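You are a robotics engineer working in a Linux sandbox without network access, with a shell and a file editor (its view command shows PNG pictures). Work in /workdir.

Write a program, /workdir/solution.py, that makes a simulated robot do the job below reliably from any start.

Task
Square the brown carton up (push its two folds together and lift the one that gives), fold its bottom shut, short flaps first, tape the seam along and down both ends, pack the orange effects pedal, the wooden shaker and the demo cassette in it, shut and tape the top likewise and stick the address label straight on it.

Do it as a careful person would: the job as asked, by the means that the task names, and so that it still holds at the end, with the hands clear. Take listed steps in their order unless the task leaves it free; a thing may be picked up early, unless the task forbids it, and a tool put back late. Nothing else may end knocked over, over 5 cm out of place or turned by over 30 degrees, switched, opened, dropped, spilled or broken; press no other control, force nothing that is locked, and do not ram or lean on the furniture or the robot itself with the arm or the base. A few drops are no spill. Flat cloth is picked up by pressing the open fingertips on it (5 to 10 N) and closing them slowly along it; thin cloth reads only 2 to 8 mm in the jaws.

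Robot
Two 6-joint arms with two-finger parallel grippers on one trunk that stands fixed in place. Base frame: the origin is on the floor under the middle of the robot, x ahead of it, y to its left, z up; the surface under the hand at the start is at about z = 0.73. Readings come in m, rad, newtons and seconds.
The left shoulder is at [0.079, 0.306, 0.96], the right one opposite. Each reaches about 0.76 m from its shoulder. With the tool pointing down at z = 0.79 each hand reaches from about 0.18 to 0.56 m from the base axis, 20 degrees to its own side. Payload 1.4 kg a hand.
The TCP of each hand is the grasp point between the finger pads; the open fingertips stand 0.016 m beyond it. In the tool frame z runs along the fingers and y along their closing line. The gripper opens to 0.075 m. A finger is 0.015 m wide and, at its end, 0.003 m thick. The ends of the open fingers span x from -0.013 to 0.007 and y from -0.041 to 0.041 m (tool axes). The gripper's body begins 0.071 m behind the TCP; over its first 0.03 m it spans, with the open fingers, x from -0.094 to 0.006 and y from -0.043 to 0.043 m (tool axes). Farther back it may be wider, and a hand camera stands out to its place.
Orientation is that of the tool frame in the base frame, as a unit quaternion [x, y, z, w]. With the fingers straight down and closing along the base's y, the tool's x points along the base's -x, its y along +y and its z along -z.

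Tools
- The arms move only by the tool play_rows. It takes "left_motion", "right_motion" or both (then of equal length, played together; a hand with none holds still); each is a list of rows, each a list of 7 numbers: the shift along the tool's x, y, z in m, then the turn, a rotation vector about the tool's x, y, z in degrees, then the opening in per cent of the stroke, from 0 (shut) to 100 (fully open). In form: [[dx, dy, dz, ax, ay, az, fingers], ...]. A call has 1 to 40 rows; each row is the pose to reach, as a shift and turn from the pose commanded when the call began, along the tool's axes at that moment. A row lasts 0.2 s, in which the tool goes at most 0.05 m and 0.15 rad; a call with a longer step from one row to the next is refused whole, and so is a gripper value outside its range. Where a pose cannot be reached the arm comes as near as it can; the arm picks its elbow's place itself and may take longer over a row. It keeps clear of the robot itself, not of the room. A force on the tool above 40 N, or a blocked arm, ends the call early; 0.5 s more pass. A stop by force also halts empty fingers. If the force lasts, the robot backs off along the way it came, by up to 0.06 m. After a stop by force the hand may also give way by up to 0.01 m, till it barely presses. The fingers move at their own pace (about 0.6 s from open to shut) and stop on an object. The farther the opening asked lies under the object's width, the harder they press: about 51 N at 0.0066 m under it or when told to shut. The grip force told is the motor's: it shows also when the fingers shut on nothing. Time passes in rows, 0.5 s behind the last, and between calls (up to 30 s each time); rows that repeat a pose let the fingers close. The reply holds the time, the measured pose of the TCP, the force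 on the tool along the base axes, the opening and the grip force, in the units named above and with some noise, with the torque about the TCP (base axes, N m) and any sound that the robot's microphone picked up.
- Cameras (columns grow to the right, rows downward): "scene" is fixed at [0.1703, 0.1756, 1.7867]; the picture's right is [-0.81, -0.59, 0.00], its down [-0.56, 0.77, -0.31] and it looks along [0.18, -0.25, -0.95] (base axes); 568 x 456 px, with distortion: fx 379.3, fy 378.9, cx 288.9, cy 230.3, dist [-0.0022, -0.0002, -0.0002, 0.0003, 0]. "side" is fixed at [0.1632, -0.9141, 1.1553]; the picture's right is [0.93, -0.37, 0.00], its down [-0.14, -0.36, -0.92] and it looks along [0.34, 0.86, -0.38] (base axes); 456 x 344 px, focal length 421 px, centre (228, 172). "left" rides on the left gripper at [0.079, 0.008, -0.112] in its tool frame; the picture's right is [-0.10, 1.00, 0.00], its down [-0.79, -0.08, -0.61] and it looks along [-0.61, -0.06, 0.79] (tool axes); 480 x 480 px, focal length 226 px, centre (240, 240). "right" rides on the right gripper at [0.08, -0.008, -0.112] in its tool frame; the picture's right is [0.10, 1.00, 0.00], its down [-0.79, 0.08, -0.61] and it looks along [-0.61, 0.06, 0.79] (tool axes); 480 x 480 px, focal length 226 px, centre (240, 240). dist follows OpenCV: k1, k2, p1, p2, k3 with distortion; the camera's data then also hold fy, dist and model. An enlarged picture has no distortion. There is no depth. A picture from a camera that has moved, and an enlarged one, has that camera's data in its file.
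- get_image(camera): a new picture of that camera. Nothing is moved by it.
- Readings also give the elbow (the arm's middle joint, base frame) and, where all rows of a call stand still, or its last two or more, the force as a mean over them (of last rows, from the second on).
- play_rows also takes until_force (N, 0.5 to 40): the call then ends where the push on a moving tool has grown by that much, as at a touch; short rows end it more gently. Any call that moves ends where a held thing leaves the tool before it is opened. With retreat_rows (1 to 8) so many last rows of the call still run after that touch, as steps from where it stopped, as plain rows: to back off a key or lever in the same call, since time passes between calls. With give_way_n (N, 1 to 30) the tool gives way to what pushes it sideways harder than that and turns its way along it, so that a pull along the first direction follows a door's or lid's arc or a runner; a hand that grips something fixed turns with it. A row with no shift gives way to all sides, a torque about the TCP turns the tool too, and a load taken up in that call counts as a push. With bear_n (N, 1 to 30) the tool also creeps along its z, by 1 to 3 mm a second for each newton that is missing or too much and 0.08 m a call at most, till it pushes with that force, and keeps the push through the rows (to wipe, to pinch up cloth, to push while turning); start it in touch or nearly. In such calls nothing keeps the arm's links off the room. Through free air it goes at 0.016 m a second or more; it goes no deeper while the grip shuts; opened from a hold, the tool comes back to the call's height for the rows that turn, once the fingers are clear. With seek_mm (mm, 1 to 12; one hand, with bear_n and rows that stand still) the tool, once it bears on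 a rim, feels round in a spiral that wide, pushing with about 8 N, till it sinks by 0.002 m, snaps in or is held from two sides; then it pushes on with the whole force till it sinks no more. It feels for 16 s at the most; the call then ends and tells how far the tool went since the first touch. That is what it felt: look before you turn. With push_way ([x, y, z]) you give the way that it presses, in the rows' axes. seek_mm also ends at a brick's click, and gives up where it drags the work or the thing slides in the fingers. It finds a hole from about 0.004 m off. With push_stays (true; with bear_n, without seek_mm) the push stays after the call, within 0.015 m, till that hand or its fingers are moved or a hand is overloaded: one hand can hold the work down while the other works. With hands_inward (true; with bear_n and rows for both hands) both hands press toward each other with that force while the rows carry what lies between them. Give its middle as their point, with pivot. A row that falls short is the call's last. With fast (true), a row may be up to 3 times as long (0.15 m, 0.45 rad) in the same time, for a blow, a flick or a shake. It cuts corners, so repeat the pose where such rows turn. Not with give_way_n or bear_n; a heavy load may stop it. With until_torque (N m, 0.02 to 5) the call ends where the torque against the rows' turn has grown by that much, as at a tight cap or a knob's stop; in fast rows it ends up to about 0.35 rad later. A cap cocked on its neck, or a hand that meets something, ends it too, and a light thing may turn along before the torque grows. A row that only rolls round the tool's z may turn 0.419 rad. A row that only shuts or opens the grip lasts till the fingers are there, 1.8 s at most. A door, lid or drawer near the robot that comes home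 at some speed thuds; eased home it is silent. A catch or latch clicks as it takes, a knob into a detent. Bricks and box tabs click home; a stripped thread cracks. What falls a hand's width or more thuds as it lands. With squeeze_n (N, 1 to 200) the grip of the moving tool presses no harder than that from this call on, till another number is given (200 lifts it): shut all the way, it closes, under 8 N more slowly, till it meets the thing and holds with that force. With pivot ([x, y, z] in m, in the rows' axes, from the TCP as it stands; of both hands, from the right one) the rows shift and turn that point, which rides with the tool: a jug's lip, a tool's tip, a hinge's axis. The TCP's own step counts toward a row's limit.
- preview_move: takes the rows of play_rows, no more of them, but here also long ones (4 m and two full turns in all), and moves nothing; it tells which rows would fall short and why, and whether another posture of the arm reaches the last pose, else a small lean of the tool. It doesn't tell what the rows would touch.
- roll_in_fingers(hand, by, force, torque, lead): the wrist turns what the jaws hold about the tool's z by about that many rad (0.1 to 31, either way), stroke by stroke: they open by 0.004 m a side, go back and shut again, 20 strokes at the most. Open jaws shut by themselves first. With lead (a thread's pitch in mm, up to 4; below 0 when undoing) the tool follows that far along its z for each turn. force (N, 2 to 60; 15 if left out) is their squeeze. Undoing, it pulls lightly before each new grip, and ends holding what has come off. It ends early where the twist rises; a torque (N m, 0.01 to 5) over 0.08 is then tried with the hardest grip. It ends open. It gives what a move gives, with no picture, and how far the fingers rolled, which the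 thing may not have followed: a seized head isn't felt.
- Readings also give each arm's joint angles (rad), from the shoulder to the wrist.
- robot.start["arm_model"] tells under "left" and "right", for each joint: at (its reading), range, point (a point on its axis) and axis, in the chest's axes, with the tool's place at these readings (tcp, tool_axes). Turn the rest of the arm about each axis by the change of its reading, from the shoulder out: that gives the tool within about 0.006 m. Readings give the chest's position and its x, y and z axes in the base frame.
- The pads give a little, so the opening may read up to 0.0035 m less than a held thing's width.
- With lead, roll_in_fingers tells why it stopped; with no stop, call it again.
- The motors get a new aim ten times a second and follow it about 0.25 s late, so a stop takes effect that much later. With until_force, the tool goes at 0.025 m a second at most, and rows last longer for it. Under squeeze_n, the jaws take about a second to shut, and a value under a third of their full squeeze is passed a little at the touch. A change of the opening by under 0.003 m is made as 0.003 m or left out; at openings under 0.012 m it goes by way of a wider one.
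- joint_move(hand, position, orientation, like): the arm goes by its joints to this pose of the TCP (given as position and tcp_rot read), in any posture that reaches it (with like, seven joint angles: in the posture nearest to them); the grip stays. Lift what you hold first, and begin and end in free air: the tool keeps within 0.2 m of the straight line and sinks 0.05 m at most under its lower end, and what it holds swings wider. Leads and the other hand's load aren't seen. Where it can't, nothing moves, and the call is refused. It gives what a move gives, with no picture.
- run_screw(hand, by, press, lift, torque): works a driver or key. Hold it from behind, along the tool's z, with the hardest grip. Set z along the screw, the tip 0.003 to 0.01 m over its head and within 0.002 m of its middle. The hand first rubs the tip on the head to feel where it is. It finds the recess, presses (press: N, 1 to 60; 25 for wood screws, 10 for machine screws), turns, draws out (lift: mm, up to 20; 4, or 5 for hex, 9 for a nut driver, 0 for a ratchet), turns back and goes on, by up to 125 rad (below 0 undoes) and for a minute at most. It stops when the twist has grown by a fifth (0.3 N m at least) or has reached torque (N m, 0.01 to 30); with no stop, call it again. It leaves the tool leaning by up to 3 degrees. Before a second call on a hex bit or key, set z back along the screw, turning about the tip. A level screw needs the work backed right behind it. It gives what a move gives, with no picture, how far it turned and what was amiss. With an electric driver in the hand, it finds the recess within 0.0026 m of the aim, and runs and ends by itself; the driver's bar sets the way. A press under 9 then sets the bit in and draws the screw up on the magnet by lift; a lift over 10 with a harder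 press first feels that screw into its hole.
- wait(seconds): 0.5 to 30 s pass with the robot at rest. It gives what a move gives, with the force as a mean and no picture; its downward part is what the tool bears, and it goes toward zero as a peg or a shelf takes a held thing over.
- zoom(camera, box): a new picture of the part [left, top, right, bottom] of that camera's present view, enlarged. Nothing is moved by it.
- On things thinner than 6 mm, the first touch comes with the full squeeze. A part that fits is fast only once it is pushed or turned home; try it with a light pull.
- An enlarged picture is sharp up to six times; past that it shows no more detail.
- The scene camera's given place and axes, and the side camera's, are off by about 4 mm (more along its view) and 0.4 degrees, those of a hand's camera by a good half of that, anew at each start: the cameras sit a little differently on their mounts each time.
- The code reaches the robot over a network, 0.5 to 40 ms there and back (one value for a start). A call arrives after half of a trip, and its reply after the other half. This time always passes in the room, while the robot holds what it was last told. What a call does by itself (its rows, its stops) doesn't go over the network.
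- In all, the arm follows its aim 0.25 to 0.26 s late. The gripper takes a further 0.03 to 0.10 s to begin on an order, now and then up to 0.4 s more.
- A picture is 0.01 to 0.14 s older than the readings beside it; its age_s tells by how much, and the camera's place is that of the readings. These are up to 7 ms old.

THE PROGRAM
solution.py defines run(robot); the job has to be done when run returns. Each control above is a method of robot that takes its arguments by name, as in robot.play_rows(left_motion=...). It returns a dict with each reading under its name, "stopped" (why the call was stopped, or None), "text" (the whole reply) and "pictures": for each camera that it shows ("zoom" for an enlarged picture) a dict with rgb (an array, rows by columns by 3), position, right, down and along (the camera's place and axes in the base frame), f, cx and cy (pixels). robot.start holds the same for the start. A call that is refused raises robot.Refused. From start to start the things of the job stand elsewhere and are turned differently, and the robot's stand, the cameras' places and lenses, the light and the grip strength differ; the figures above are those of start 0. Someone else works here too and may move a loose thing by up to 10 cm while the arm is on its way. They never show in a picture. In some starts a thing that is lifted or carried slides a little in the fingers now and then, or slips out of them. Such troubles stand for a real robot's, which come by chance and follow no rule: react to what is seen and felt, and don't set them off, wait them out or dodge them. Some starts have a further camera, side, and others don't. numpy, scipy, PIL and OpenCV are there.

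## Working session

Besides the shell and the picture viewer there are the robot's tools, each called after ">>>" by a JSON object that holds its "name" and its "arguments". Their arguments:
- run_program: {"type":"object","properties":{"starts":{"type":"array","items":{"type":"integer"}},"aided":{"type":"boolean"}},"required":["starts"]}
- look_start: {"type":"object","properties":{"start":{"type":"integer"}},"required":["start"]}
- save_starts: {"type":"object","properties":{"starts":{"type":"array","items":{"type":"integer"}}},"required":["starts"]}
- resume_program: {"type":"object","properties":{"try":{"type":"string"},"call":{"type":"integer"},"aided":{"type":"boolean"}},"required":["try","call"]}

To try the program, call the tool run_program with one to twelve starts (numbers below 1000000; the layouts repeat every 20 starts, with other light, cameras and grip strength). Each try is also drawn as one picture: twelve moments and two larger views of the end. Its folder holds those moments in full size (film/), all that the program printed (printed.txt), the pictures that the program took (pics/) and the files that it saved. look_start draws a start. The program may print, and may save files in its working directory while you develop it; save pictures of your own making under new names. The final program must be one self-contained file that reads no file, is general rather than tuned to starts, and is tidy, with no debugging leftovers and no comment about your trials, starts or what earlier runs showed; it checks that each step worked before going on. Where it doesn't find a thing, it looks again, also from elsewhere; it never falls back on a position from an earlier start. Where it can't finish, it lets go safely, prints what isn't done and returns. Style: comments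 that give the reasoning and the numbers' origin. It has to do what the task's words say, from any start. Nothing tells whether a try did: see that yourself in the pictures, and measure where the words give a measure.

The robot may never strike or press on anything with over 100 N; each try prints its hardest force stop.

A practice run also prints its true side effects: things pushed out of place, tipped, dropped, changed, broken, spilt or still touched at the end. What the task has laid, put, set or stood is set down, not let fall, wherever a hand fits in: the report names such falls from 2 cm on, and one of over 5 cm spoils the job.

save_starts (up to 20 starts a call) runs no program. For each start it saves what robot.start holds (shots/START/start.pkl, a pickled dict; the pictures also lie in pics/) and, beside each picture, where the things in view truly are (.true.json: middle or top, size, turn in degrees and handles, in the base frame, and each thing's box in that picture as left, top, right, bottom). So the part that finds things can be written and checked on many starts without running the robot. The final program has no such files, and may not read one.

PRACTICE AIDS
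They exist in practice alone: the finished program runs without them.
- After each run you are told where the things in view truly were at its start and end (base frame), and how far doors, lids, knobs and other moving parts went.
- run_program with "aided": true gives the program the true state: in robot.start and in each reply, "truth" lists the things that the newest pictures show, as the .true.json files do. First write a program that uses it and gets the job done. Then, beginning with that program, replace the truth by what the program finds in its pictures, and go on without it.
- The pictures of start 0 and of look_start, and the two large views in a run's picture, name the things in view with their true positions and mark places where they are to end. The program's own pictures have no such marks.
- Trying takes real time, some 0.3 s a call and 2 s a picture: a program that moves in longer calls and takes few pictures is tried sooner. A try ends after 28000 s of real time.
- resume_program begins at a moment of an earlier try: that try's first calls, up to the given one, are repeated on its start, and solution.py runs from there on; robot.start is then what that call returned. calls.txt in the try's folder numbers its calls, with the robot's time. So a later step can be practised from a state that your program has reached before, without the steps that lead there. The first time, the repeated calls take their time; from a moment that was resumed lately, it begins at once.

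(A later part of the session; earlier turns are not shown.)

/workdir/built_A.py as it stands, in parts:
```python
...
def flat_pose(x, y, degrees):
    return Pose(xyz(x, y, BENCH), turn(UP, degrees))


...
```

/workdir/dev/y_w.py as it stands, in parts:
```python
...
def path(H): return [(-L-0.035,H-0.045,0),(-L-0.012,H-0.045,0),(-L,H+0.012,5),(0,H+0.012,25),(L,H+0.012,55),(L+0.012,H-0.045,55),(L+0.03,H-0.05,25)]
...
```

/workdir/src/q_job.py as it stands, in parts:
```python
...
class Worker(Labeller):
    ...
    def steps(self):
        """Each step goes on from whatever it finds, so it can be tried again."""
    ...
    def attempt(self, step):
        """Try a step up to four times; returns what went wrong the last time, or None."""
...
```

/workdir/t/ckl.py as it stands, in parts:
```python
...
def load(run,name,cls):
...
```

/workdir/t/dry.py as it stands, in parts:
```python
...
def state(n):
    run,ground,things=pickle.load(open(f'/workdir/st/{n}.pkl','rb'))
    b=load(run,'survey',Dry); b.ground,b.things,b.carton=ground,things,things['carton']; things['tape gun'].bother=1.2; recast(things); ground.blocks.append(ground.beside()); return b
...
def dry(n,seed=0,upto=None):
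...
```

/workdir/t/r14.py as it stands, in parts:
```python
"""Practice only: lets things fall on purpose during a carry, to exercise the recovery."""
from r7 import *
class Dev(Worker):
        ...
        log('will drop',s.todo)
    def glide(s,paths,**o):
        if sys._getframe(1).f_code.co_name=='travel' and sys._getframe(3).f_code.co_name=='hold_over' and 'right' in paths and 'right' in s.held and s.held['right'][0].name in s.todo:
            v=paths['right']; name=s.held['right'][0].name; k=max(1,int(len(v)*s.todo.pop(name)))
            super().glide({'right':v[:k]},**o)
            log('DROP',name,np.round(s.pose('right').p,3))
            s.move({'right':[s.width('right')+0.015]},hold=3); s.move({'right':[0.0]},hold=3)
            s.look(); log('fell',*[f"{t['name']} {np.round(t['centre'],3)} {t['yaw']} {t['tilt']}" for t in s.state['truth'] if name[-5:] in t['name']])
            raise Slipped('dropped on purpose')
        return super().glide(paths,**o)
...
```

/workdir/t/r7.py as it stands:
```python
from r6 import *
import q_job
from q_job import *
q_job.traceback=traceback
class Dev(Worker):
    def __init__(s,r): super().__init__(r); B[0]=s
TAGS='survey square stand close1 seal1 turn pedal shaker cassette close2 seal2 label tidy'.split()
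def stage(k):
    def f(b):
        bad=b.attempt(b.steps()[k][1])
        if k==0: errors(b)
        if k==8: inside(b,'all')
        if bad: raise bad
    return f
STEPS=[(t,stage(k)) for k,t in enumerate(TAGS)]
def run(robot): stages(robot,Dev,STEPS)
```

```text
truly, at the start (base frame, m): orange effects pedal middle [0.265, -0.007, 0.749], turned -65.0 degrees; brown carton inside top [0.285, -0.19, 0.808], turned -80.0 degrees; wooden shaker middle [0.383, 0.045, 0.748], turned 15.0 degrees; demo cassette middle [0.527, -0.177, 0.765], turned -92.0 degrees; address label middle [0.479, 0.037, 0.805], turned -77.0 degrees; woofer middle [0.265, 0.365, 0.759], turned -90.0 degrees; brass thumb nut middle [0.3, 0.463, 0.737], turned -90.0 degrees; brass thumb nut middle [0.245, 0.463, 0.737], turned -90.0 degrees; plywood frame middle [0.44, 0.385, 0.742], turned 0.0 degrees; brown carton back wall middle [0.354, -0.33, 0.741], turned to 178.0 degrees (shut 90.0, open 0.0); woofer ring middle [0.265, 0.245, 0.735], turned -90.0 degrees; brown carton back bottom flap middle [0.267, -0.345, 0.741], turned to 0.0 degrees (shut 90.0, open 0.0); brown carton right wall middle [0.359, -0.36, 0.734], turned to 2.0 degrees (shut 90.0, open 0.0); brown carton right bottom flap middle [0.276, -0.374, 0.734], turned to -0.0 degrees (shut 90.0, open 0.0); brown carton back top flap middle [0.442, -0.315, 0.741], turned to 0.0 degrees (shut 90.0, open 0.0); speaker back panel middle [0.42, 0.565, 0.788], turned -90.0 degrees
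truly, at the end (base frame, m): orange effects pedal middle [0.265, -0.007, 0.749], turned -65.0 degrees; brown carton inside top [0.285, -0.19, 0.808], turned -80.0 degrees; wooden shaker middle [0.383, 0.045, 0.748], turned 15.0 degrees; demo cassette middle [0.527, -0.177, 0.765], turned -92.0 degrees; address label middle [0.479, 0.037, 0.805], turned -77.0 degrees; brown carton back wall middle [0.354, -0.33, 0.741], turned to 178.0 degrees (shut 90.0, open 0.0); brown carton back bottom flap middle [0.267, -0.345, 0.741], turned to 0.0 degrees (shut 90.0, open 0.0); brown carton right wall middle [0.359, -0.36, 0.734], turned to 2.0 degrees (shut 90.0, open 0.0); brown carton right bottom flap middle [0.276, -0.374, 0.734], turned to -0.0 degrees (shut 90.0, open 0.0); woofer middle [0.265, 0.365, 0.759], turned -90.0 degrees; brown carton back top flap middle [0.442, -0.315, 0.741], turned to 0.0 degrees (shut 90.0, open 0.0); brass thumb nut middle [0.3, 0.463, 0.737], turned -90.0 degrees; brass thumb nut middle [0.245, 0.463, 0.737], turned -90.0 degrees; brown carton front bottom flap middle [0.242, -0.197, 0.732], turned to 0.0 degrees (shut 90.0, open 0.0); plywood frame middle [0.44, 0.385, 0.742], turned 0.0 degrees; brown carton left wall middle [0.324, -0.152, 0.738], turned to 2.0 degrees (shut 90.0, open 0.0)
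truly, parts that move: brown carton back wall turns from 90 (shut) to 0 (open) degrees: 178 at the start, 178 to 178 on the way, 178 at the end; brown carton back bottom flap turns from 90 (shut) to 0 (open) degrees: 0 at the start, 0 to 0 on the way, 0 at the end; brown carton right wall turns from 90 (shut) to 0 (open) degrees: 2 at the start, 2 to 2 on the way, 2 at the end; brown carton right bottom flap turns from 90 (shut) to 0 (open) degrees: -0 at the start, -0 to -0 on the way, -0 at the end; brown carton back top flap turns from 90 (shut) to 0 (open) degrees: 0 at the start, 0 to 0 on the way, 0 at the end; brown carton front bottom flap turns from 90 (shut) to 0 (open) degrees: 0 at the start, 0 to 0 on the way, 0 at the end; brown carton left wall turns from 90 (shut) to 0 (open) degrees: 2 at the start, 2 to 2 on the way, 2 at the end
Trouble at 0 s: name 'sys' is not defined.
Trouble at 2 s: name 'sys' is not defined.
Trouble at 4 s: name 'sys' is not defined.
Trouble at 6 s: name 'sys' is not defined.

start 56: the program ran to its end; ended at 6 s after 3 calls; force stops 0; side effects: none; picture: runs/118_start56/film.png
truly, at the start (base frame, m): brown carton middle [0.292, -0.272, 0.732], turned -58.0 degrees; orange effects pedal middle [0.363, 0.024, 0.749], turned 142.0 degrees; brown carton inside top [0.254, -0.296, 0.808], turned -58.0 degrees; wooden shaker middle [0.2, 0.025, 0.748], turned 0.0 degrees; demo cassette middle [0.511, -0.192, 0.765], turned -98.0 degrees; address label middle [0.468, -0.037, 0.805], turned -97.0 degrees; woofer middle [0.265, 0.315, 0.759], turned -90.0 degrees; brown carton left bottom flap middle [0.204, -0.291, 0.738], turned to 0.0 degrees (shut 90.0, open 0.0); brown carton left wall middle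 [0.276, -0.247, 0.738], turned to 2.0 degrees (shut 90.0, open 0.0); brass thumb nut middle [0.3, 0.413, 0.737], turned -90.0 degrees; brown carton front bottom flap middle [0.216, -0.319, 0.732], turned to 0.0 degrees (shut 90.0, open 0.0); brass thumb nut middle [0.245, 0.413, 0.737], turned -90.0 degrees; plywood frame middle [0.44, 0.335, 0.742], turned 0.0 degrees; brown carton left top flap middle [0.349, -0.202, 0.738], turned to 0.0 degrees (shut 90.0, open 0.0); brown carton front top flap middle [0.368, -0.226, 0.732], turned to 0.0 degrees (shut 90.0, open 0.0); brown carton back wall middle [0.371, -0.4, 0.741], turned to 178.0 degrees (shut 90.0, open 0.0)
truly, at the end (base frame, m): brown carton middle [0.292, -0.272, 0.732], turned -58.0 degrees; orange effects pedal middle [0.363, 0.024, 0.749], turned 142.0 degrees; brown carton inside top [0.254, -0.296, 0.808], turned -58.0 degrees; wooden shaker middle [0.2, 0.025, 0.748], turned 0.0 degrees; demo cassette middle [0.511, -0.192, 0.765], turned -98.0 degrees; address label middle [0.468, -0.037, 0.805], turned -97.0 degrees; brown carton left bottom flap middle [0.204, -0.291, 0.738], turned to 0.0 degrees (shut 90.0, open 0.0); brown carton left wall middle [0.276, -0.247, 0.738], turned to 2.0 degrees (shut 90.0, open 0.0); brown carton front bottom flap middle [0.216, -0.319, 0.732], turned to 0.0 degrees (shut 90.0, open 0.0); brown carton left top flap middle [0.349, -0.202, 0.738], turned to 0.0 degrees (shut 90.0, open 0.0); brown carton front top flap middle [0.368, -0.226, 0.732], turned to 0.0 degrees (shut 90.0, open 0.0); brown carton back wall middle [0.371, -0.4, 0.741], turned to 178.0 degrees (shut 90.0, open 0.0); brown carton back bottom flap middle [0.295, -0.447, 0.741], turned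 to 0.0 degrees (shut 90.0, open 0.0); woofer middle [0.265, 0.315, 0.759], turned -90.0 degrees; brown carton right bottom flap middle [0.314, -0.47, 0.734], turned to -0.0 degrees (shut 90.0, open 0.0); brown carton back top flap middle [0.446, -0.353, 0.741], turned to 0.0 degrees (shut 90.0, open 0.0)
truly, parts that move: brown carton left bottom flap turns from 90 (shut) to 0 (open) degrees: 0 at the start, 0 to 0 on the way, 0 at the end; brown carton left wall turns from 90 (shut) to 0 (open) degrees: 2 at the start, 2 to 2 on the way, 2 at the end; brown carton front bottom flap turns from 90 (shut) to 0 (open) degrees: 0 at the start, 0 to 0 on the way, 0 at the end; brown carton left top flap turns from 90 (shut) to 0 (open) degrees: 0 at the start, 0 to 0 on the way, 0 at the end; brown carton front top flap turns from 90 (shut) to 0 (open) degrees: 0 at the start, 0 to 0 on the way, 0 at the end; brown carton back wall turns from 90 (shut) to 0 (open) degrees: 178 at the start, 178 to 178 on the way, 178 at the end; brown carton back bottom flap turns from 90 (shut) to 0 (open) degrees: 0 at the start, 0 to 0 on the way, 0 at the end; brown carton right bottom flap turns from 90 (shut) to 0 (open) degrees: -0 at the start, -0 to -0 on the way, -0 at the end
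Trouble at 0 s: name 'sys' is not defined.
Trouble at 2 s: name 'sys' is not defined.
Trouble at 4 s: name 'sys' is not defined.
Trouble at 6 s: name 'sys' is not defined.

start 78: the program ran to its end; ended at 6 s after 3 calls; force stops 0; side effects: none; picture: runs/118_start78/film.png
truly, at the start (base frame, m): brown carton middle [0.451, -0.067, 0.732], turned -86.0 degrees; orange effects pedal middle [0.393, 0.119, 0.749], turned -84.0 degrees; brown carton inside top [0.407, -0.07, 0.808], turned -86.0 degrees; wooden shaker middle [0.456, 0.195, 0.748], turned 97.0 degrees; demo cassette middle [0.617, 0.0, 0.765], turned -92.0 degrees; address label middle [0.57, 0.192, 0.805], turned -88.0 degrees; woofer middle [0.365, 0.515, 0.759], turned -90.0 degrees; woofer ring middle [0.365, 0.395, 0.735], turned -90.0 degrees; brass thumb nut middle [0.345, 0.613, 0.737], turned -90.0 degrees; brass thumb nut middle [0.4, 0.613, 0.737], turned -90.0 degrees; brown carton left bottom flap middle [0.365, -0.043, 0.738], turned to 0.0 degrees (shut 90.0, open 0.0); brown carton front bottom flap middle [0.363, -0.073, 0.732], turned to 0.0 degrees (shut 90.0, open 0.0); brown carton back bottom flap middle [0.373, -0.223, 0.741], turned to 0.0 degrees (shut 90.0, open 0.0); brown carton right bottom flap middle [0.379, -0.252, 0.734], turned to -0.0 degrees (shut 90.0, open 0.0); brown carton left wall middle [0.449, -0.037, 0.738], turned to 2.0 degrees (shut 90.0, open 0.0); plywood frame middle [0.54, 0.535, 0.742], turned 0.0 degrees
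truly, at the end (base frame, m): brown carton middle [0.451, -0.067, 0.732], turned -86.0 degrees; orange effects pedal middle [0.393, 0.119, 0.749], turned -84.0 degrees; brown carton inside top [0.407, -0.07, 0.808], turned -86.0 degrees; wooden shaker middle [0.456, 0.195, 0.748], turned 97.0 degrees; demo cassette middle [0.617, 0.0, 0.765], turned -92.0 degrees; address label middle [0.57, 0.192, 0.805], turned -88.0 degrees; woofer middle [0.365, 0.515, 0.759], turned -90.0 degrees; brown carton left bottom flap middle [0.365, -0.043, 0.738], turned to 0.0 degrees (shut 90.0, open 0.0); brown carton front bottom flap middle [0.363, -0.073, 0.732], turned to 0.0 degrees (shut 90.0, open 0.0); woofer ring middle [0.365, 0.395, 0.735], turned -90.0 degrees; brown carton back bottom flap middle [0.373, -0.223, 0.741], turned to 0.0 degrees (shut 90.0, open 0.0); brass thumb nut middle [0.345, 0.613, 0.737], turned -90.0 degrees; brown carton right bottom flap middle [0.379, -0.252, 0.734], turned to -0.0 degrees (shut 90.0, open 0.0); brown carton left wall middle [0.449, -0.037, 0.738], turned to 2.0 degrees (shut 90.0, open 0.0); brass thumb nut middle [0.4, 0.613, 0.737], turned -90.0 degrees; brown carton back wall middle [0.462, -0.216, 0.741], turned to 178.0 degrees (shut 90.0, open 0.0)
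truly, parts that move: brown carton left bottom flap turns from 90 (shut) to 0 (open) degrees: 0 at the start, 0 to 0 on the way, 0 at the end; brown carton front bottom flap turns from 90 (shut) to 0 (open) degrees: 0 at the start, 0 to 0 on the way, 0 at the end; brown carton back bottom flap turns from 90 (shut) to 0 (open) degrees: 0 at the start, 0 to 0 on the way, 0 at the end; brown carton right bottom flap turns from 90 (shut) to 0 (open) degrees: -0 at the start, -0 to -0 on the way, -0 at the end; brown carton left wall turns from 90 (shut) to 0 (open) degrees: 2 at the start, 2 to 2 on the way, 2 at the end; brown carton back wall turns from 90 (shut) to 0 (open) degrees: 178 at the start, 178 to 178 on the way, 178 at the end
Trouble at 0 s: name 'sys' is not defined.
Trouble at 2 s: name 'sys' is not defined.
Trouble at 4 s: name 'sys' is not defined.
Trouble at 6 s: name 'sys' is not defined.

start 79: the program ran to its end; ended at 5 s after 3 calls; force stops 0; side effects: none; picture: runs/118_start79/film.png
truly, at the start (base frame, m): brown carton middle [0.399, -0.097, 0.732], turned -94.0 degrees; orange effects pedal middle [0.338, 0.073, 0.749], turned -87.0 degrees; brown carton inside top [0.354, -0.094, 0.808], turned -94.0 degrees; wooden shaker middle [0.393, 0.157, 0.748], turned 61.0 degrees; demo cassette middle [0.596, -0.097, 0.765], turned -84.0 degrees; address label middle [0.523, 0.14, 0.805], turned -98.0 degrees; brown carton left bottom flap middle [0.316, -0.06, 0.738], turned to 0.0 degrees (shut 90.0, open 0.0); brown carton front bottom flap middle [0.31, -0.09, 0.732], turned to 0.0 degrees (shut 90.0, open 0.0); brown carton back bottom flap middle [0.299, -0.24, 0.741], turned to 0.0 degrees (shut 90.0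, open 0.0); brown carton left wall middle [0.401, -0.067, 0.738], turned to 2.0 degrees (shut 90.0, open 0.0); brown carton back wall middle [0.387, -0.246, 0.741], turned to 178.0 degrees (shut 90.0, open 0.0); brown carton right bottom flap middle [0.3, -0.27, 0.734], turned to -0.0 degrees (shut 90.0, open 0.0); brown carton right wall middle [0.385, -0.277, 0.734], turned to 2.0 degrees (shut 90.0, open 0.0); brown carton left top flap middle [0.486, -0.073, 0.738], turned to 0.0 degrees (shut 90.0, open 0.0); brown carton front top flap middle [0.487, -0.104, 0.732], turned to 0.0 degrees (shut 90.0, open 0.0); brown carton back top flap middle [0.476, -0.253, 0.741], turned to 0.0 degrees (shut 90.0, open 0.0)
truly, at the end (base frame, m): brown carton middle [0.399, -0.097, 0.732], turned -94.0 degrees; orange effects pedal middle [0.338, 0.073, 0.749], turned -87.0 degrees; brown carton inside top [0.354, -0.094, 0.808], turned -94.0 degrees; wooden shaker middle [0.393, 0.157, 0.748], turned 61.0 degrees; demo cassette middle [0.596, -0.097, 0.765], turned -84.0 degrees; address label middle [0.523, 0.14, 0.805], turned -98.0 degrees; brown carton left bottom flap middle [0.316, -0.06, 0.738], turned to 0.0 degrees (shut 90.0, open 0.0); brown carton front bottom flap middle [0.31, -0.09, 0.732], turned to 0.0 degrees (shut 90.0, open 0.0); brown carton back bottom flap middle [0.299, -0.24, 0.741], turned to 0.0 degrees (shut 90.0, open 0.0); brown carton left wall middle [0.401, -0.067, 0.738], turned to 2.0 degrees (shut 90.0, open 0.0); brown carton back wall middle [0.387, -0.246, 0.741], turned to 178.0 degrees (shut 90.0, open 0.0); brown carton right bottom flap middle [0.3, -0.27, 0.734], turned to -0.0 degrees (shut 90.0, open 0.0); brown carton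 right wall middle [0.385, -0.277, 0.734], turned to 2.0 degrees (shut 90.0, open 0.0); brown carton left top flap middle [0.486, -0.073, 0.738], turned to 0.0 degrees (shut 90.0, open 0.0); brown carton front top flap middle [0.487, -0.104, 0.732], turned to 0.0 degrees (shut 90.0, open 0.0); brown carton back top flap middle [0.476, -0.253, 0.741], turned to 0.0 degrees (shut 90.0, open 0.0)
truly, parts that move: brown carton left bottom flap turns from 90 (shut) to 0 (open) degrees: 0 at the start, 0 to 0 on the way, 0 at the end; brown carton front bottom flap turns from 90 (shut) to 0 (open) degrees: 0 at the start, 0 to 0 on the way, 0 at the end; brown carton back bottom flap turns from 90 (shut) to 0 (open) degrees: 0 at the start, 0 to 0 on the way, 0 at the end; brown carton left wall turns from 90 (shut) to 0 (open) degrees: 2 at the start, 2 to 2 on the way, 2 at the end; brown carton back wall turns from 90 (shut) to 0 (open) degrees: 178 at the start, 178 to 178 on the way, 178 at the end; brown carton right bottom flap turns from 90 (shut) to 0 (open) degrees: -0 at the start, -0 to -0 on the way, -0 at the end; brown carton right wall turns from 90 (shut) to 0 (open) degrees: 2 at the start, 2 to 2 on the way, 2 at the end; brown carton left top flap turns from 90 (shut) to 0 (open) degrees: 0 at the start, 0 to 0 on the way, 0 at the end
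Trouble at 0 s: name 'sys' is not defined.
Trouble at 2 s: name 'sys' is not defined.
Trouble at 4 s: name 'sys' is not defined.
Trouble at 5 s: name 'sys' is not defined.
```

```bash
cd /workdir/t && sed -i 's/^from r7 import \*/from r7 import *\nimport sys/' r14.py && cat > e134.py <<'E'
import dry as D
from dry import *
import re
src=open('r14.py').read()
body=src[src.index('    def glide'):src.index('def run')]
ns=dict(globals()); exec('class Mix(Dry):\n'+body,ns)
b=D.dry(1,0,upto='pedal'); b.__class__=ns['Mix']; b.todo={'effects pedal':0.5}; b.state['truth']=[]
builtins.log=lambda *a: print('   ',*a)
b.shows_inside=lambda t:False
def fa(t): t.frame=flat_pose(0.42,0.03,30)
b.find_again=fa
print(b.attempt(b.steps()[6][1]))
E
python3 e134.py 2>&1 | tail -12; cd /tmp && python3 -c "
import sys; sys.path[:0]=['/workdir/t','/workdir/src']; sys.dont_write_bytecode=True
import r14,pickle,types
b=r14.Dev(types.SimpleNamespace(start=pickle.load(open('/workdir/shots/1/start.pkl','rb')),_n=0)); print(b.todo, r14.sys)"; cat /workdir/runs/118_start79/log.txt | head -2
```

```text
     taken effects pedal right 0.022 [ 0.28 -0.   -0.96]
    stow effects pedal -5 0.224 0.64 [0.22 0.29 0.36 0.42 0.47 0.55 0.61]
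    inward effects pedal 0.0 0.04 -90.0
    lower 0 [0. 0. 5.]
    lower 0 [0. 0. 5.]
    lower 0 [0. 0. 5.]
    lower 0 [0. 0. 5.]
    lower 0 [0. 0. 5.]
    lower 0 [0. 0. 5.]
    release [ 46. -40.  49.] [0. 0. 5.] 0.022
None
{'cassette': 0.555936540323719, 'shaker': 0.8551608566634192} <module 'sys' (built-in)>
will drop {'cassette': 0.14023795025111827, 'effects pedal': 0.5573299215183245}
TROUBLE   ~~~~~~~~~~~^^^^^^^^^^^^^^^^^^^^^^^^^^^^^^^^^^^^^^^^^^^^^
```

```bash
cd /workdir/t && python3 e134.py 2>&1 | grep -n "DROP\|fell\|slipped\|TROUBLE"
```

```text
(no output)
```

```bash
cd /workdir/t && sed -i "s/sys._getframe(3).f_code.co_name=='hold_over'/'hold_over' in [f.name for f in traceback.extract_stack()]/" r14.py && python3 e134.py 2>&1 | grep "DROP\|fell\|slipped\|TROUBLE\|^None\|Error"; cd /tmp; python3 -c "
import sys; sys.path[:0]=['/workdir/t','/workdir/src']; sys.dont_write_bytecode=True
import r14; print(r14.traceback, r14.Slipped)"
```

```text
    DROP effects pedal [ 0.411 -0.028  0.983]
    fell
The effects pedal has slipped out of the hand.
None
```

>>> {"name": "run_program", "arguments": {"starts": [109,101,100,105,107,72,53,74,56,79], "aided": true}}

```text
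start 109: the program ran to its end; ended at 1107 s after 655 calls; force stops 0; side effects: none; picture: runs/119_start109/film.png
truly, at the start (base frame, m): brown carton middle [0.375, -0.185, 0.732], turned -90.0 degrees; orange effects pedal middle [0.564, -0.095, 0.749], turned -102.0 degrees; brown carton inside top [0.33, -0.185, 0.808], turned -90.0 degrees; wooden shaker middle [0.364, 0.108, 0.748], turned -13.0 degrees; demo cassette middle [0.565, -0.26, 0.765], turned -88.0 degrees; address label middle [0.5, 0.055, 0.805], turned -90.0 degrees; woofer middle [0.315, 0.365, 0.759], turned -90.0 degrees; brass thumb nut middle [0.295, 0.463, 0.737], turned -90.0 degrees; brown carton back bottom flap middle [0.286, -0.335, 0.741], turned to 0.0 degrees (shut 90.0, open 0.0); brass thumb nut middle [0.35, 0.463, 0.737], turned -90.0 degrees; brown carton front bottom flap middle [0.286, -0.185, 0.732], turned to 0.0 degrees (shut 90.0, open 0.0); brown carton left bottom flap middle [0.29, -0.155, 0.738], turned to 0.0 degrees (shut 90.0, open 0.0); brown carton back wall middle [0.375, -0.335, 0.741], turned to 178.0 degrees (shut 90.0, open 0.0); brown carton right bottom flap middle [0.29, -0.365, 0.734], turned to -0.0 degrees (shut 90.0, open 0.0); brown carton left wall middle [0.375, -0.155, 0.738], turned to 2.0 degrees (shut 90.0, open 0.0); brown carton right wall middle [0.375, -0.365, 0.734], turned to 2.0 degrees (shut 90.0, open 0.0)
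truly, at the end (base frame, m): brown carton middle [0.489, -0.142, 0.782], turned -55.0 degrees; orange effects pedal middle [0.44, -0.233, 0.757], turned 126.0 degrees; brown carton inside top [0.426, -0.186, 0.738], turned -55.0 degrees; wooden shaker middle [0.409, -0.172, 0.754], turned -54.0 degrees; demo cassette middle [0.42, -0.199, 0.784], turned 35.0 degrees; address label middle [0.5, 0.055, 0.805], turned -90.0 degrees; brown carton back top flap middle [0.388, -0.215, 0.858], turned to 49.5 degrees (shut 90.0, open 0.0); brown carton back wall middle [0.364, -0.231, 0.782], turned to 90.7 degrees (shut 90.0, open 0.0); brown carton right top flap middle [0.466, -0.243, 0.831], turned to 87.4 degrees (shut 90.0, open 0.0); woofer middle [0.315, 0.365, 0.759], turned -90.0 degrees; brown carton left top flap middle [0.388, -0.13, 0.827], turned to 93.6 degrees (shut 90.0, open 0.0); brown carton front top flap middle [0.465, -0.159, 0.857], turned to 51.2 degrees (shut 90.0, open 0.0); woofer ring middle [0.315, 0.245, 0.735], turned -90.0 degrees; brown carton right wall middle [0.488, -0.274, 0.782], turned to 89.3 degrees (shut 90.0, open 0.0); brown carton left wall middle [0.365, -0.099, 0.782], turned to 89.3 degrees (shut 90.0, open 0.0); brown carton back bottom flap middle [0.395, -0.21, 0.732], turned to 90.0 degrees (shut 90.0, open 0.0)
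truly, parts that move: brown carton back bottom flap turns from 90 (shut) to 0 (open) degrees: 0 at the start, -5.6 to 90.3 on the way, 90 at the end; brown carton front bottom flap turns from 90 (shut) to 0 (open) degrees: 0 at the start, -1.5 to 90.3 on the way, 90 at the end; brown carton left bottom flap turns from 90 (shut) to 0 (open) degrees: 0 at the start, 0 to 172 on the way, 89.7 at the end; brown carton back wall turns from 90 (shut) to 0 (open) degrees: 178 at the start, 45 to 178 on the way, 90.7 at the end; brown carton right bottom flap turns from 90 (shut) to 0 (open) degrees: -0 at the start, -0 to 133.6 on the way, 89.7 at the end; brown carton left wall turns from 90 (shut) to 0 (open) degrees: 2 at the start, 2 to 135 on the way, 89.3 at the end; brown carton right wall turns from 90 (shut) to 0 (open) degrees: 2 at the start, 2 to 135 on the way, 89.3 at the end; brown carton back top flap turns from 90 (shut) to 0 (open) degrees: 0 at the start, -3.5 to 90.3 on the way, 49.5 at the end
The effects pedal has slipped out of the hand.
The cassette has slipped out of the hand.

start 101: the program ran to its end; ended at 1297 s after 757 calls; force stops 0; side effects: none; picture: runs/119_start101/film.png
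truly, at the start (base frame, m): brown carton middle [0.369, -0.127, 0.732], turned -85.0 degrees; orange effects pedal middle [0.484, 0.063, 0.749], turned 8.0 degrees; brown carton inside top [0.324, -0.13, 0.808], turned -85.0 degrees; wooden shaker middle [0.323, 0.118, 0.748], turned 21.0 degrees; demo cassette middle [0.591, -0.09, 0.765], turned -116.0 degrees; address label middle [0.591, 0.115, 0.805], turned -70.0 degrees; brown carton back bottom flap middle [0.293, -0.283, 0.741], turned to 0.0 degrees (shut 90.0, open 0.0); brown carton back wall middle [0.381, -0.276, 0.741], turned to 178.0 degrees (shut 90.0, open 0.0); brown carton front bottom flap middle [0.28, -0.134, 0.732], turned to 0.0 degrees (shut 90.0, open 0.0); brown carton right bottom flap middle [0.299, -0.313, 0.734], turned to -0.0 degrees (shut 90.0, open 0.0); brown carton right wall middle [0.384, -0.306, 0.734], turned to 2.0 degrees (shut 90.0, open 0.0); brown carton left bottom flap middle [0.282, -0.104, 0.738], turned to 0.0 degrees (shut 90.0, open 0.0); brown carton left wall middle [0.366, -0.097, 0.738], turned to 2.0 degrees (shut 90.0, open 0.0); brown carton back top flap middle [0.47, -0.268, 0.741], turned to 0.0 degrees (shut 90.0, open 0.0); woofer ring middle [0.365, 0.295, 0.735], turned -90.0 degrees; brown carton right top flap middle [0.469, -0.299, 0.734], turned to -0.0 degrees (shut 90.0, open 0.0)
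truly, at the end (base frame, m): brown carton middle [0.519, -0.113, 0.782], turned -51.0 degrees; orange effects pedal middle [0.477, -0.204, 0.757], turned 131.0 degrees; brown carton inside top [0.459, -0.162, 0.738], turned -51.0 degrees; wooden shaker middle [0.438, -0.149, 0.754], turned -50.0 degrees; demo cassette middle [0.46, -0.173, 0.783], turned 39.0 degrees; address label middle [0.591, 0.115, 0.805], turned -70.0 degrees; brown carton back top flap middle [0.424, -0.193, 0.858], turned to 50.0 degrees (shut 90.0, open 0.0); brown carton right top flap middle [0.503, -0.216, 0.831], turned to 87.6 degrees (shut 90.0, open 0.0); brown carton back wall middle [0.401, -0.212, 0.782], turned to 90.9 degrees (shut 90.0, open 0.0); brown carton front top flap middle [0.497, -0.131, 0.859], turned to 46.5 degrees (shut 90.0, open 0.0); brown carton left top flap middle [0.417, -0.109, 0.827], turned to 93.7 degrees (shut 90.0, open 0.0); brown carton right wall middle [0.527, -0.246, 0.782], turned to 89.1 degrees (shut 90.0, open 0.0); brown carton back bottom flap middle [0.431, -0.188, 0.732], turned to 90.0 degrees (shut 90.0, open 0.0); brown carton right bottom flap middle [0.503, -0.216, 0.735], turned to 89.7 degrees (shut 90.0, open 0.0); brown carton left wall middle [0.392, -0.08, 0.782], turned to 89.1 degrees (shut 90.0, open 0.0); red tape gun middle [0.475, -0.488, 0.759], turned 46.0 degrees
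truly, parts that move: brown carton back bottom flap turns from 90 (shut) to 0 (open) degrees: 0 at the start, -5.2 to 90.3 on the way, 90 at the end; brown carton back wall turns from 90 (shut) to 0 (open) degrees: 178 at the start, 45 to 178 on the way, 90.9 at the end; brown carton front bottom flap turns from 90 (shut) to 0 (open) degrees: 0 at the start, -0.4 to 90.4 on the way, 90 at the end; brown carton right bottom flap turns from 90 (shut) to 0 (open) degrees: -0 at the start, -0 to 136.8 on the way, 89.7 at the end; brown carton right wall turns from 90 (shut) to 0 (open) degrees: 2 at the start, 2 to 135 on the way, 89.1 at the end; brown carton left bottom flap turns from 90 (shut) to 0 (open) degrees: 0 at the start, 0 to 167.3 on the way, 89.7 at the end; brown carton left wall turns from 90 (shut) to 0 (open) degrees: 2 at the start, 2 to 135 on the way, 89.1 at the end; brown carton back top flap turns from 90 (shut) to 0 (open) degrees: 0 at the start, -3 to 90.3 on the way, 50 at the end
The effects pedal has slipped out of the hand.
Trouble at 903 s: the cassette can't be moved.
The cassette has slipped out of the hand.

start 100: the program ran to its end; ended at 977 s after 612 calls; force stops 0; side effects: none; picture: runs/119_start100/film.png
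truly, at the start (base frame, m): brown carton middle [0.436, -0.219, 0.732], turned -69.0 degrees; orange effects pedal middle [0.396, -0.019, 0.749], turned 48.0 degrees; brown carton inside top [0.394, -0.234, 0.808], turned -69.0 degrees; wooden shaker middle [0.445, 0.092, 0.748], turned -69.0 degrees; demo cassette middle [0.648, -0.266, 0.765], turned -70.0 degrees; address label middle [0.6, 0.052, 0.805], turned -88.0 degrees; woofer middle [0.365, 0.365, 0.759], turned -90.0 degrees; brass thumb nut middle [0.345, 0.463, 0.737], turned -90.0 degrees; brass thumb nut middle [0.4, 0.463, 0.737], turned -90.0 degrees; woofer ring middle [0.365, 0.245, 0.735], turned -90.0 degrees; brown carton left bottom flap middle [0.346, -0.22, 0.738], turned to 0.0 degrees (shut 90.0, open 0.0); brown carton front bottom flap middle [0.353, -0.25, 0.732], turned to 0.0 degrees (shut 90.0, open 0.0); brown carton left wall middle [0.425, -0.19, 0.738], turned to 2.0 degrees (shut 90.0, open 0.0); brown carton back bottom flap middle [0.405, -0.39, 0.741], turned to 0.0 degrees (shut 90.0, open 0.0); plywood frame middle [0.54, 0.385, 0.742], turned 0.0 degrees; oak parts strip middle [0.375, 0.635, 0.736], turned -90.0 degrees
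truly, at the end (base frame, m): brown carton middle [0.487, -0.124, 0.782], turned -55.0 degrees; orange effects pedal middle [0.443, -0.211, 0.757], turned 123.0 degrees; brown carton inside top [0.424, -0.168, 0.738], turned -55.0 degrees; wooden shaker middle [0.409, -0.154, 0.754], turned -53.0 degrees; demo cassette middle [0.427, -0.174, 0.783], turned 34.0 degrees; address label middle [0.6, 0.052, 0.805], turned -88.0 degrees; brown carton back top flap middle [0.389, -0.2, 0.857], turned to 50.9 degrees (shut 90.0, open 0.0); brown carton back wall middle [0.365, -0.217, 0.782], turned to 92.6 degrees (shut 90.0, open 0.0); brown carton right top flap middle [0.464, -0.228, 0.83], turned to 88.7 degrees (shut 90.0, open 0.0); brown carton left top flap middle [0.388, -0.113, 0.827], turned to 93.5 degrees (shut 90.0, open 0.0); brown carton front top flap middle [0.463, -0.141, 0.857], turned to 50.2 degrees (shut 90.0, open 0.0); woofer ring middle [0.365, 0.245, 0.735], turned -90.0 degrees; brown carton left wall middle [0.365, -0.083, 0.782], turned to 87.4 degrees (shut 90.0, open 0.0); brown carton back bottom flap middle [0.396, -0.195, 0.732], turned to 90.0 degrees (shut 90.0, open 0.0); brown carton right bottom flap middle [0.464, -0.228, 0.735], turned to 89.7 degrees (shut 90.0, open 0.0); brown carton left bottom flap middle [0.388, -0.113, 0.735], turned to 89.7 degrees (shut 90.0, open 0.0)
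truly, parts that move: brown carton left bottom flap turns from 90 (shut) to 0 (open) degrees: 0 at the start, 0 to 170.9 on the way, 89.7 at the end; brown carton front bottom flap turns from 90 (shut) to 0 (open) degrees: 0 at the start, -0.1 to 90.5 on the way, 90 at the end; brown carton left wall turns from 90 (shut) to 0 (open) degrees: 2 at the start, 2 to 135 on the way, 87.4 at the end; brown carton back bottom flap turns from 90 (shut) to 0 (open) degrees: 0 at the start, -3.9 to 90.3 on the way, 90 at the end; brown carton right bottom flap turns from 90 (shut) to 0 (open) degrees: -0 at the start, -0 to 138.5 on the way, 89.7 at the end; brown carton back wall turns from 90 (shut) to 0 (open) degrees: 178 at the start, 45 to 178 on the way, 92.6 at the end; brown carton left top flap turns from 90 (shut) to 0 (open) degrees: 0 at the start, -0.1 to 169.3 on the way, 93.5 at the end; brown carton front top flap turns from 90 (shut) to 0 (open) degrees: 0 at the start, -0.7 to 90.3 on the way, 50.2 at the end
The effects pedal has slipped out of the hand.
The cassette has slipped out of the hand.

start 105: the program ran to its end; ended at 1049 s after 638 calls; force stops 0; side effects: pk shaker was dropped, not set down; wooden shaker was let fall 20 cm into its place; demo cassette was let fall 3 cm into its place; picture: runs/119_start105/film.png
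truly, at the start (base frame, m): orange effects pedal middle [0.336, 0.144, 0.749], turned 178.0 degrees; brown carton inside top [0.43, -0.085, 0.808], turned -90.0 degrees; wooden shaker middle [0.465, 0.149, 0.748], turned -112.0 degrees; demo cassette middle [0.665, -0.16, 0.765], turned -88.0 degrees; address label middle [0.6, 0.155, 0.805], turned -90.0 degrees; brown carton front bottom flap middle [0.386, -0.085, 0.732], turned to 0.0 degrees (shut 90.0, open 0.0); brown carton left bottom flap middle [0.39, -0.055, 0.738], turned to 0.0 degrees (shut 90.0, open 0.0); brown carton back bottom flap middle [0.386, -0.235, 0.741], turned to 0.0 degrees (shut 90.0, open 0.0); brown carton right bottom flap middle [0.39, -0.265, 0.734], turned to -0.0 degrees (shut 90.0, open 0.0); brown carton left wall middle [0.475, -0.055, 0.738], turned to 2.0 degrees (shut 90.0, open 0.0); brown carton back wall middle [0.475, -0.235, 0.741], turned to 178.0 degrees (shut 90.0, open 0.0); brown carton right wall middle [0.475, -0.265, 0.734], turned to 2.0 degrees (shut 90.0, open 0.0); woofer ring middle [0.415, 0.345, 0.735], turned -90.0 degrees; brown carton left top flap middle [0.56, -0.055, 0.738], turned to 0.0 degrees (shut 90.0, open 0.0); brown carton front top flap middle [0.564, -0.085, 0.732], turned to 0.0 degrees (shut 90.0, open 0.0); brown carton back top flap middle [0.564, -0.235, 0.741], turned to 0.0 degrees (shut 90.0, open 0.0)
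truly, at the end (base frame, m): brown carton middle [0.47, -0.181, 0.782], turned -58.0 degrees; orange effects pedal middle [0.415, -0.27, 0.757], turned 123.0 degrees; brown carton inside top [0.405, -0.222, 0.738], turned -58.0 degrees; wooden shaker middle [0.365, -0.039, 0.748], turned -146.0 degrees; demo cassette middle [0.399, -0.222, 0.759], turned 33.0 degrees; address label middle [0.6, 0.155, 0.805], turned -90.0 degrees; brown carton back top flap middle [0.365, -0.248, 0.857], turned to 50.3 degrees (shut 90.0, open 0.0); brown carton front top flap middle [0.447, -0.196, 0.859], turned to 46.3 degrees (shut 90.0, open 0.0); brown carton right top flap middle [0.441, -0.281, 0.831], turned to 87.4 degrees (shut 90.0, open 0.0); brown carton left top flap middle [0.369, -0.164, 0.826], turned to 94.5 degrees (shut 90.0, open 0.0); brown carton back wall middle [0.34, -0.263, 0.782], turned to 90.6 degrees (shut 90.0, open 0.0); brown carton left wall middle [0.349, -0.132, 0.782], turned to 89.4 degrees (shut 90.0, open 0.0); brown carton right wall middle [0.461, -0.313, 0.782], turned to 89.4 degrees (shut 90.0, open 0.0); brown carton back bottom flap middle [0.373, -0.243, 0.732], turned to 90.0 degrees (shut 90.0, open 0.0); woofer ring middle [0.415, 0.345, 0.735], turned -90.0 degrees; brown carton left bottom flap middle [0.369, -0.164, 0.735], turned to 89.7 degrees (shut 90.0, open 0.0)
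truly, parts that move: brown carton front bottom flap turns from 90 (shut) to 0 (open) degrees: 0 at the start, -1.6 to 90.3 on the way, 90 at the end; brown carton left bottom flap turns from 90 (shut) to 0 (open) degrees: 0 at the start, 0 to 168.2 on the way, 89.7 at the end; brown carton back bottom flap turns from 90 (shut) to 0 (open) degrees: 0 at the start, -4.6 to 90.3 on the way, 90 at the end; brown carton right bottom flap turns from 90 (shut) to 0 (open) degrees: -0 at the start, -0 to 133.4 on the way, 89.7 at the end; brown carton left wall turns from 90 (shut) to 0 (open) degrees: 2 at the start, 2 to 135 on the way, 89.4 at the end; brown carton back wall turns from 90 (shut) to 0 (open) degrees: 178 at the start, 45 to 178 on the way, 90.6 at the end; brown carton right wall turns from 90 (shut) to 0 (open) degrees: 2 at the start, 2 to 135 on the way, 89.4 at the end; brown carton left top flap turns from 90 (shut) to 0 (open) degrees: 0 at the start, 0 to 168.9 on the way, 94.5 at the end
The shaker has slipped out of the hand.
The cassette has slipped out of the hand.

start 107: the program ran to its end; ended at 1507 s after 1085 calls; force stops 0; side effects: none; picture: runs/119_start107/film.png
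truly, at the start (base frame, m): brown carton middle [0.393, -0.221, 0.732], turned -76.0 degrees; orange effects pedal middle [0.253, -0.033, 0.749], turned -16.0 degrees; brown carton inside top [0.35, -0.232, 0.808], turned -76.0 degrees; wooden shaker middle [0.369, 0.05, 0.748], turned 47.0 degrees; demo cassette middle [0.588, -0.193, 0.765], turned -73.0 degrees; address label middle [0.493, 0.063, 0.805], turned -69.0 degrees; brown carton back bottom flap middle [0.344, -0.388, 0.741], turned to 0.0 degrees (shut 90.0, open 0.0); brown carton back wall middle [0.43, -0.366, 0.741], turned to 178.0 degrees (shut 90.0, open 0.0); brown carton front bottom flap middle [0.307, -0.243, 0.732], turned to 0.0 degrees (shut 90.0, open 0.0); brown carton right bottom flap middle [0.355, -0.416, 0.734], turned to -0.0 degrees (shut 90.0, open 0.0); brown carton left bottom flap middle [0.303, -0.213, 0.738], turned to 0.0 degrees (shut 90.0, open 0.0); brown carton left wall middle [0.385, -0.192, 0.738], turned to 2.0 degrees (shut 90.0, open 0.0); brown carton back top flap middle [0.516, -0.344, 0.741], turned to 0.0 degrees (shut 90.0, open 0.0); brown carton front top flap middle [0.479, -0.199, 0.732], turned to 0.0 degrees (shut 90.0, open 0.0); brown carton left top flap middle [0.467, -0.171, 0.738], turned to 0.0 degrees (shut 90.0, open 0.0); label feeder middle [0.517, 0.072, 0.767], turned -69.0 degrees
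truly, at the end (base frame, m): brown carton middle [0.495, -0.174, 0.782], turned -59.0 degrees; orange effects pedal middle [0.443, -0.262, 0.757], turned -58.0 degrees; brown carton inside top [0.429, -0.213, 0.738], turned -59.0 degrees; wooden shaker middle [0.41, -0.202, 0.754], turned 122.0 degrees; demo cassette middle [0.426, -0.224, 0.783], turned 33.0 degrees; address label middle [0.493, 0.063, 0.805], turned -69.0 degrees; brown carton back top flap middle [0.39, -0.241, 0.858], turned to 49.7 degrees (shut 90.0, open 0.0); brown carton back wall middle [0.365, -0.255, 0.782], turned to 91.5 degrees (shut 90.0, open 0.0); brown carton right top flap middle [0.464, -0.274, 0.83], turned to 88.1 degrees (shut 90.0, open 0.0); brown carton left top flap middle [0.396, -0.155, 0.826], turned to 95.3 degrees (shut 90.0, open 0.0); brown carton front top flap middle [0.471, -0.188, 0.859], turned to 46.7 degrees (shut 90.0, open 0.0); woofer middle [0.315, 0.365, 0.759], turned -90.0 degrees; woofer ring middle [0.315, 0.245, 0.735], turned -90.0 degrees; brown carton left wall middle [0.376, -0.123, 0.782], turned to 88.5 degrees (shut 90.0, open 0.0); brown carton right wall middle [0.485, -0.307, 0.782], turned to 88.5 degrees (shut 90.0, open 0.0); brown carton back bottom flap middle [0.398, -0.236, 0.732], turned to 90.0 degrees (shut 90.0, open 0.0)
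truly, parts that move: brown carton back bottom flap turns from 90 (shut) to 0 (open) degrees: 0 at the start, -5.3 to 90.3 on the way, 90 at the end; brown carton back wall turns from 90 (shut) to 0 (open) degrees: 178 at the start, 45 to 178 on the way, 91.5 at the end; brown carton front bottom flap turns from 90 (shut) to 0 (open) degrees: 0 at the start, -1.1 to 90.5 on the way, 90 at the end; brown carton right bottom flap turns from 90 (shut) to 0 (open) degrees: -0 at the start, -0.1 to 134.6 on the way, 89.7 at the end; brown carton left bottom flap turns from 90 (shut) to 0 (open) degrees: 0 at the start, 0 to 169.4 on the way, 89.7 at the end; brown carton left wall turns from 90 (shut) to 0 (open) degrees: 2 at the start, 2 to 135 on the way, 88.5 at the end; brown carton back top flap turns from 90 (shut) to 0 (open) degrees: 0 at the start, -3.3 to 90.3 on the way, 49.7 at the end; brown carton front top flap turns from 90 (shut) to 0 (open) degrees: 0 at the start, -2.2 to 90.3 on the way, 46.7 at the end
Trouble at 606 s: the tape gun could not be moved.
Trouble at 717 s: the tape gun could not be moved.
The effects pedal has slipped out of the hand.
The cassette has slipped out of the hand.

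start 72: the program ran to its end; ended at 1033 s after 620 calls; force stops 0; side effects: none; picture: runs/119_start72/film.png
truly, at the start (base frame, m): brown carton middle [0.478, -0.008, 0.732], turned -123.0 degrees; orange effects pedal middle [0.617, -0.136, 0.749], turned 33.0 degrees; brown carton inside top [0.441, 0.016, 0.808], turned -123.0 degrees; wooden shaker middle [0.561, 0.253, 0.748], turned -28.0 degrees; demo cassette middle [0.53, -0.227, 0.765], turned -114.0 degrees; address label middle [0.646, 0.128, 0.805], turned -152.0 degrees; brown carton back bottom flap middle [0.322, -0.085, 0.741], turned to 0.0 degrees (shut 90.0, open 0.0); brown carton back wall middle [0.396, -0.133, 0.741], turned to 178.0 degrees (shut 90.0, open 0.0); brown carton left bottom flap middle [0.424, 0.064, 0.738], turned to 0.0 degrees (shut 90.0, open 0.0); brown carton back top flap middle [0.47, -0.182, 0.741], turned to 0.0 degrees (shut 90.0, open 0.0); brown carton front bottom flap middle [0.404, 0.041, 0.732], turned to 0.0 degrees (shut 90.0, open 0.0); brown carton left wall middle [0.495, 0.017, 0.738], turned to 2.0 degrees (shut 90.0, open 0.0); red tape gun middle [0.267, -0.332, 0.759], turned -45.0 degrees; brown carton front top flap middle [0.552, -0.057, 0.732], turned to 0.0 degrees (shut 90.0, open 0.0); brown carton left top flap middle [0.566, -0.029, 0.738], turned to 0.0 degrees (shut 90.0, open 0.0); label feeder middle [0.658, 0.105, 0.767], turned -152.0 degrees
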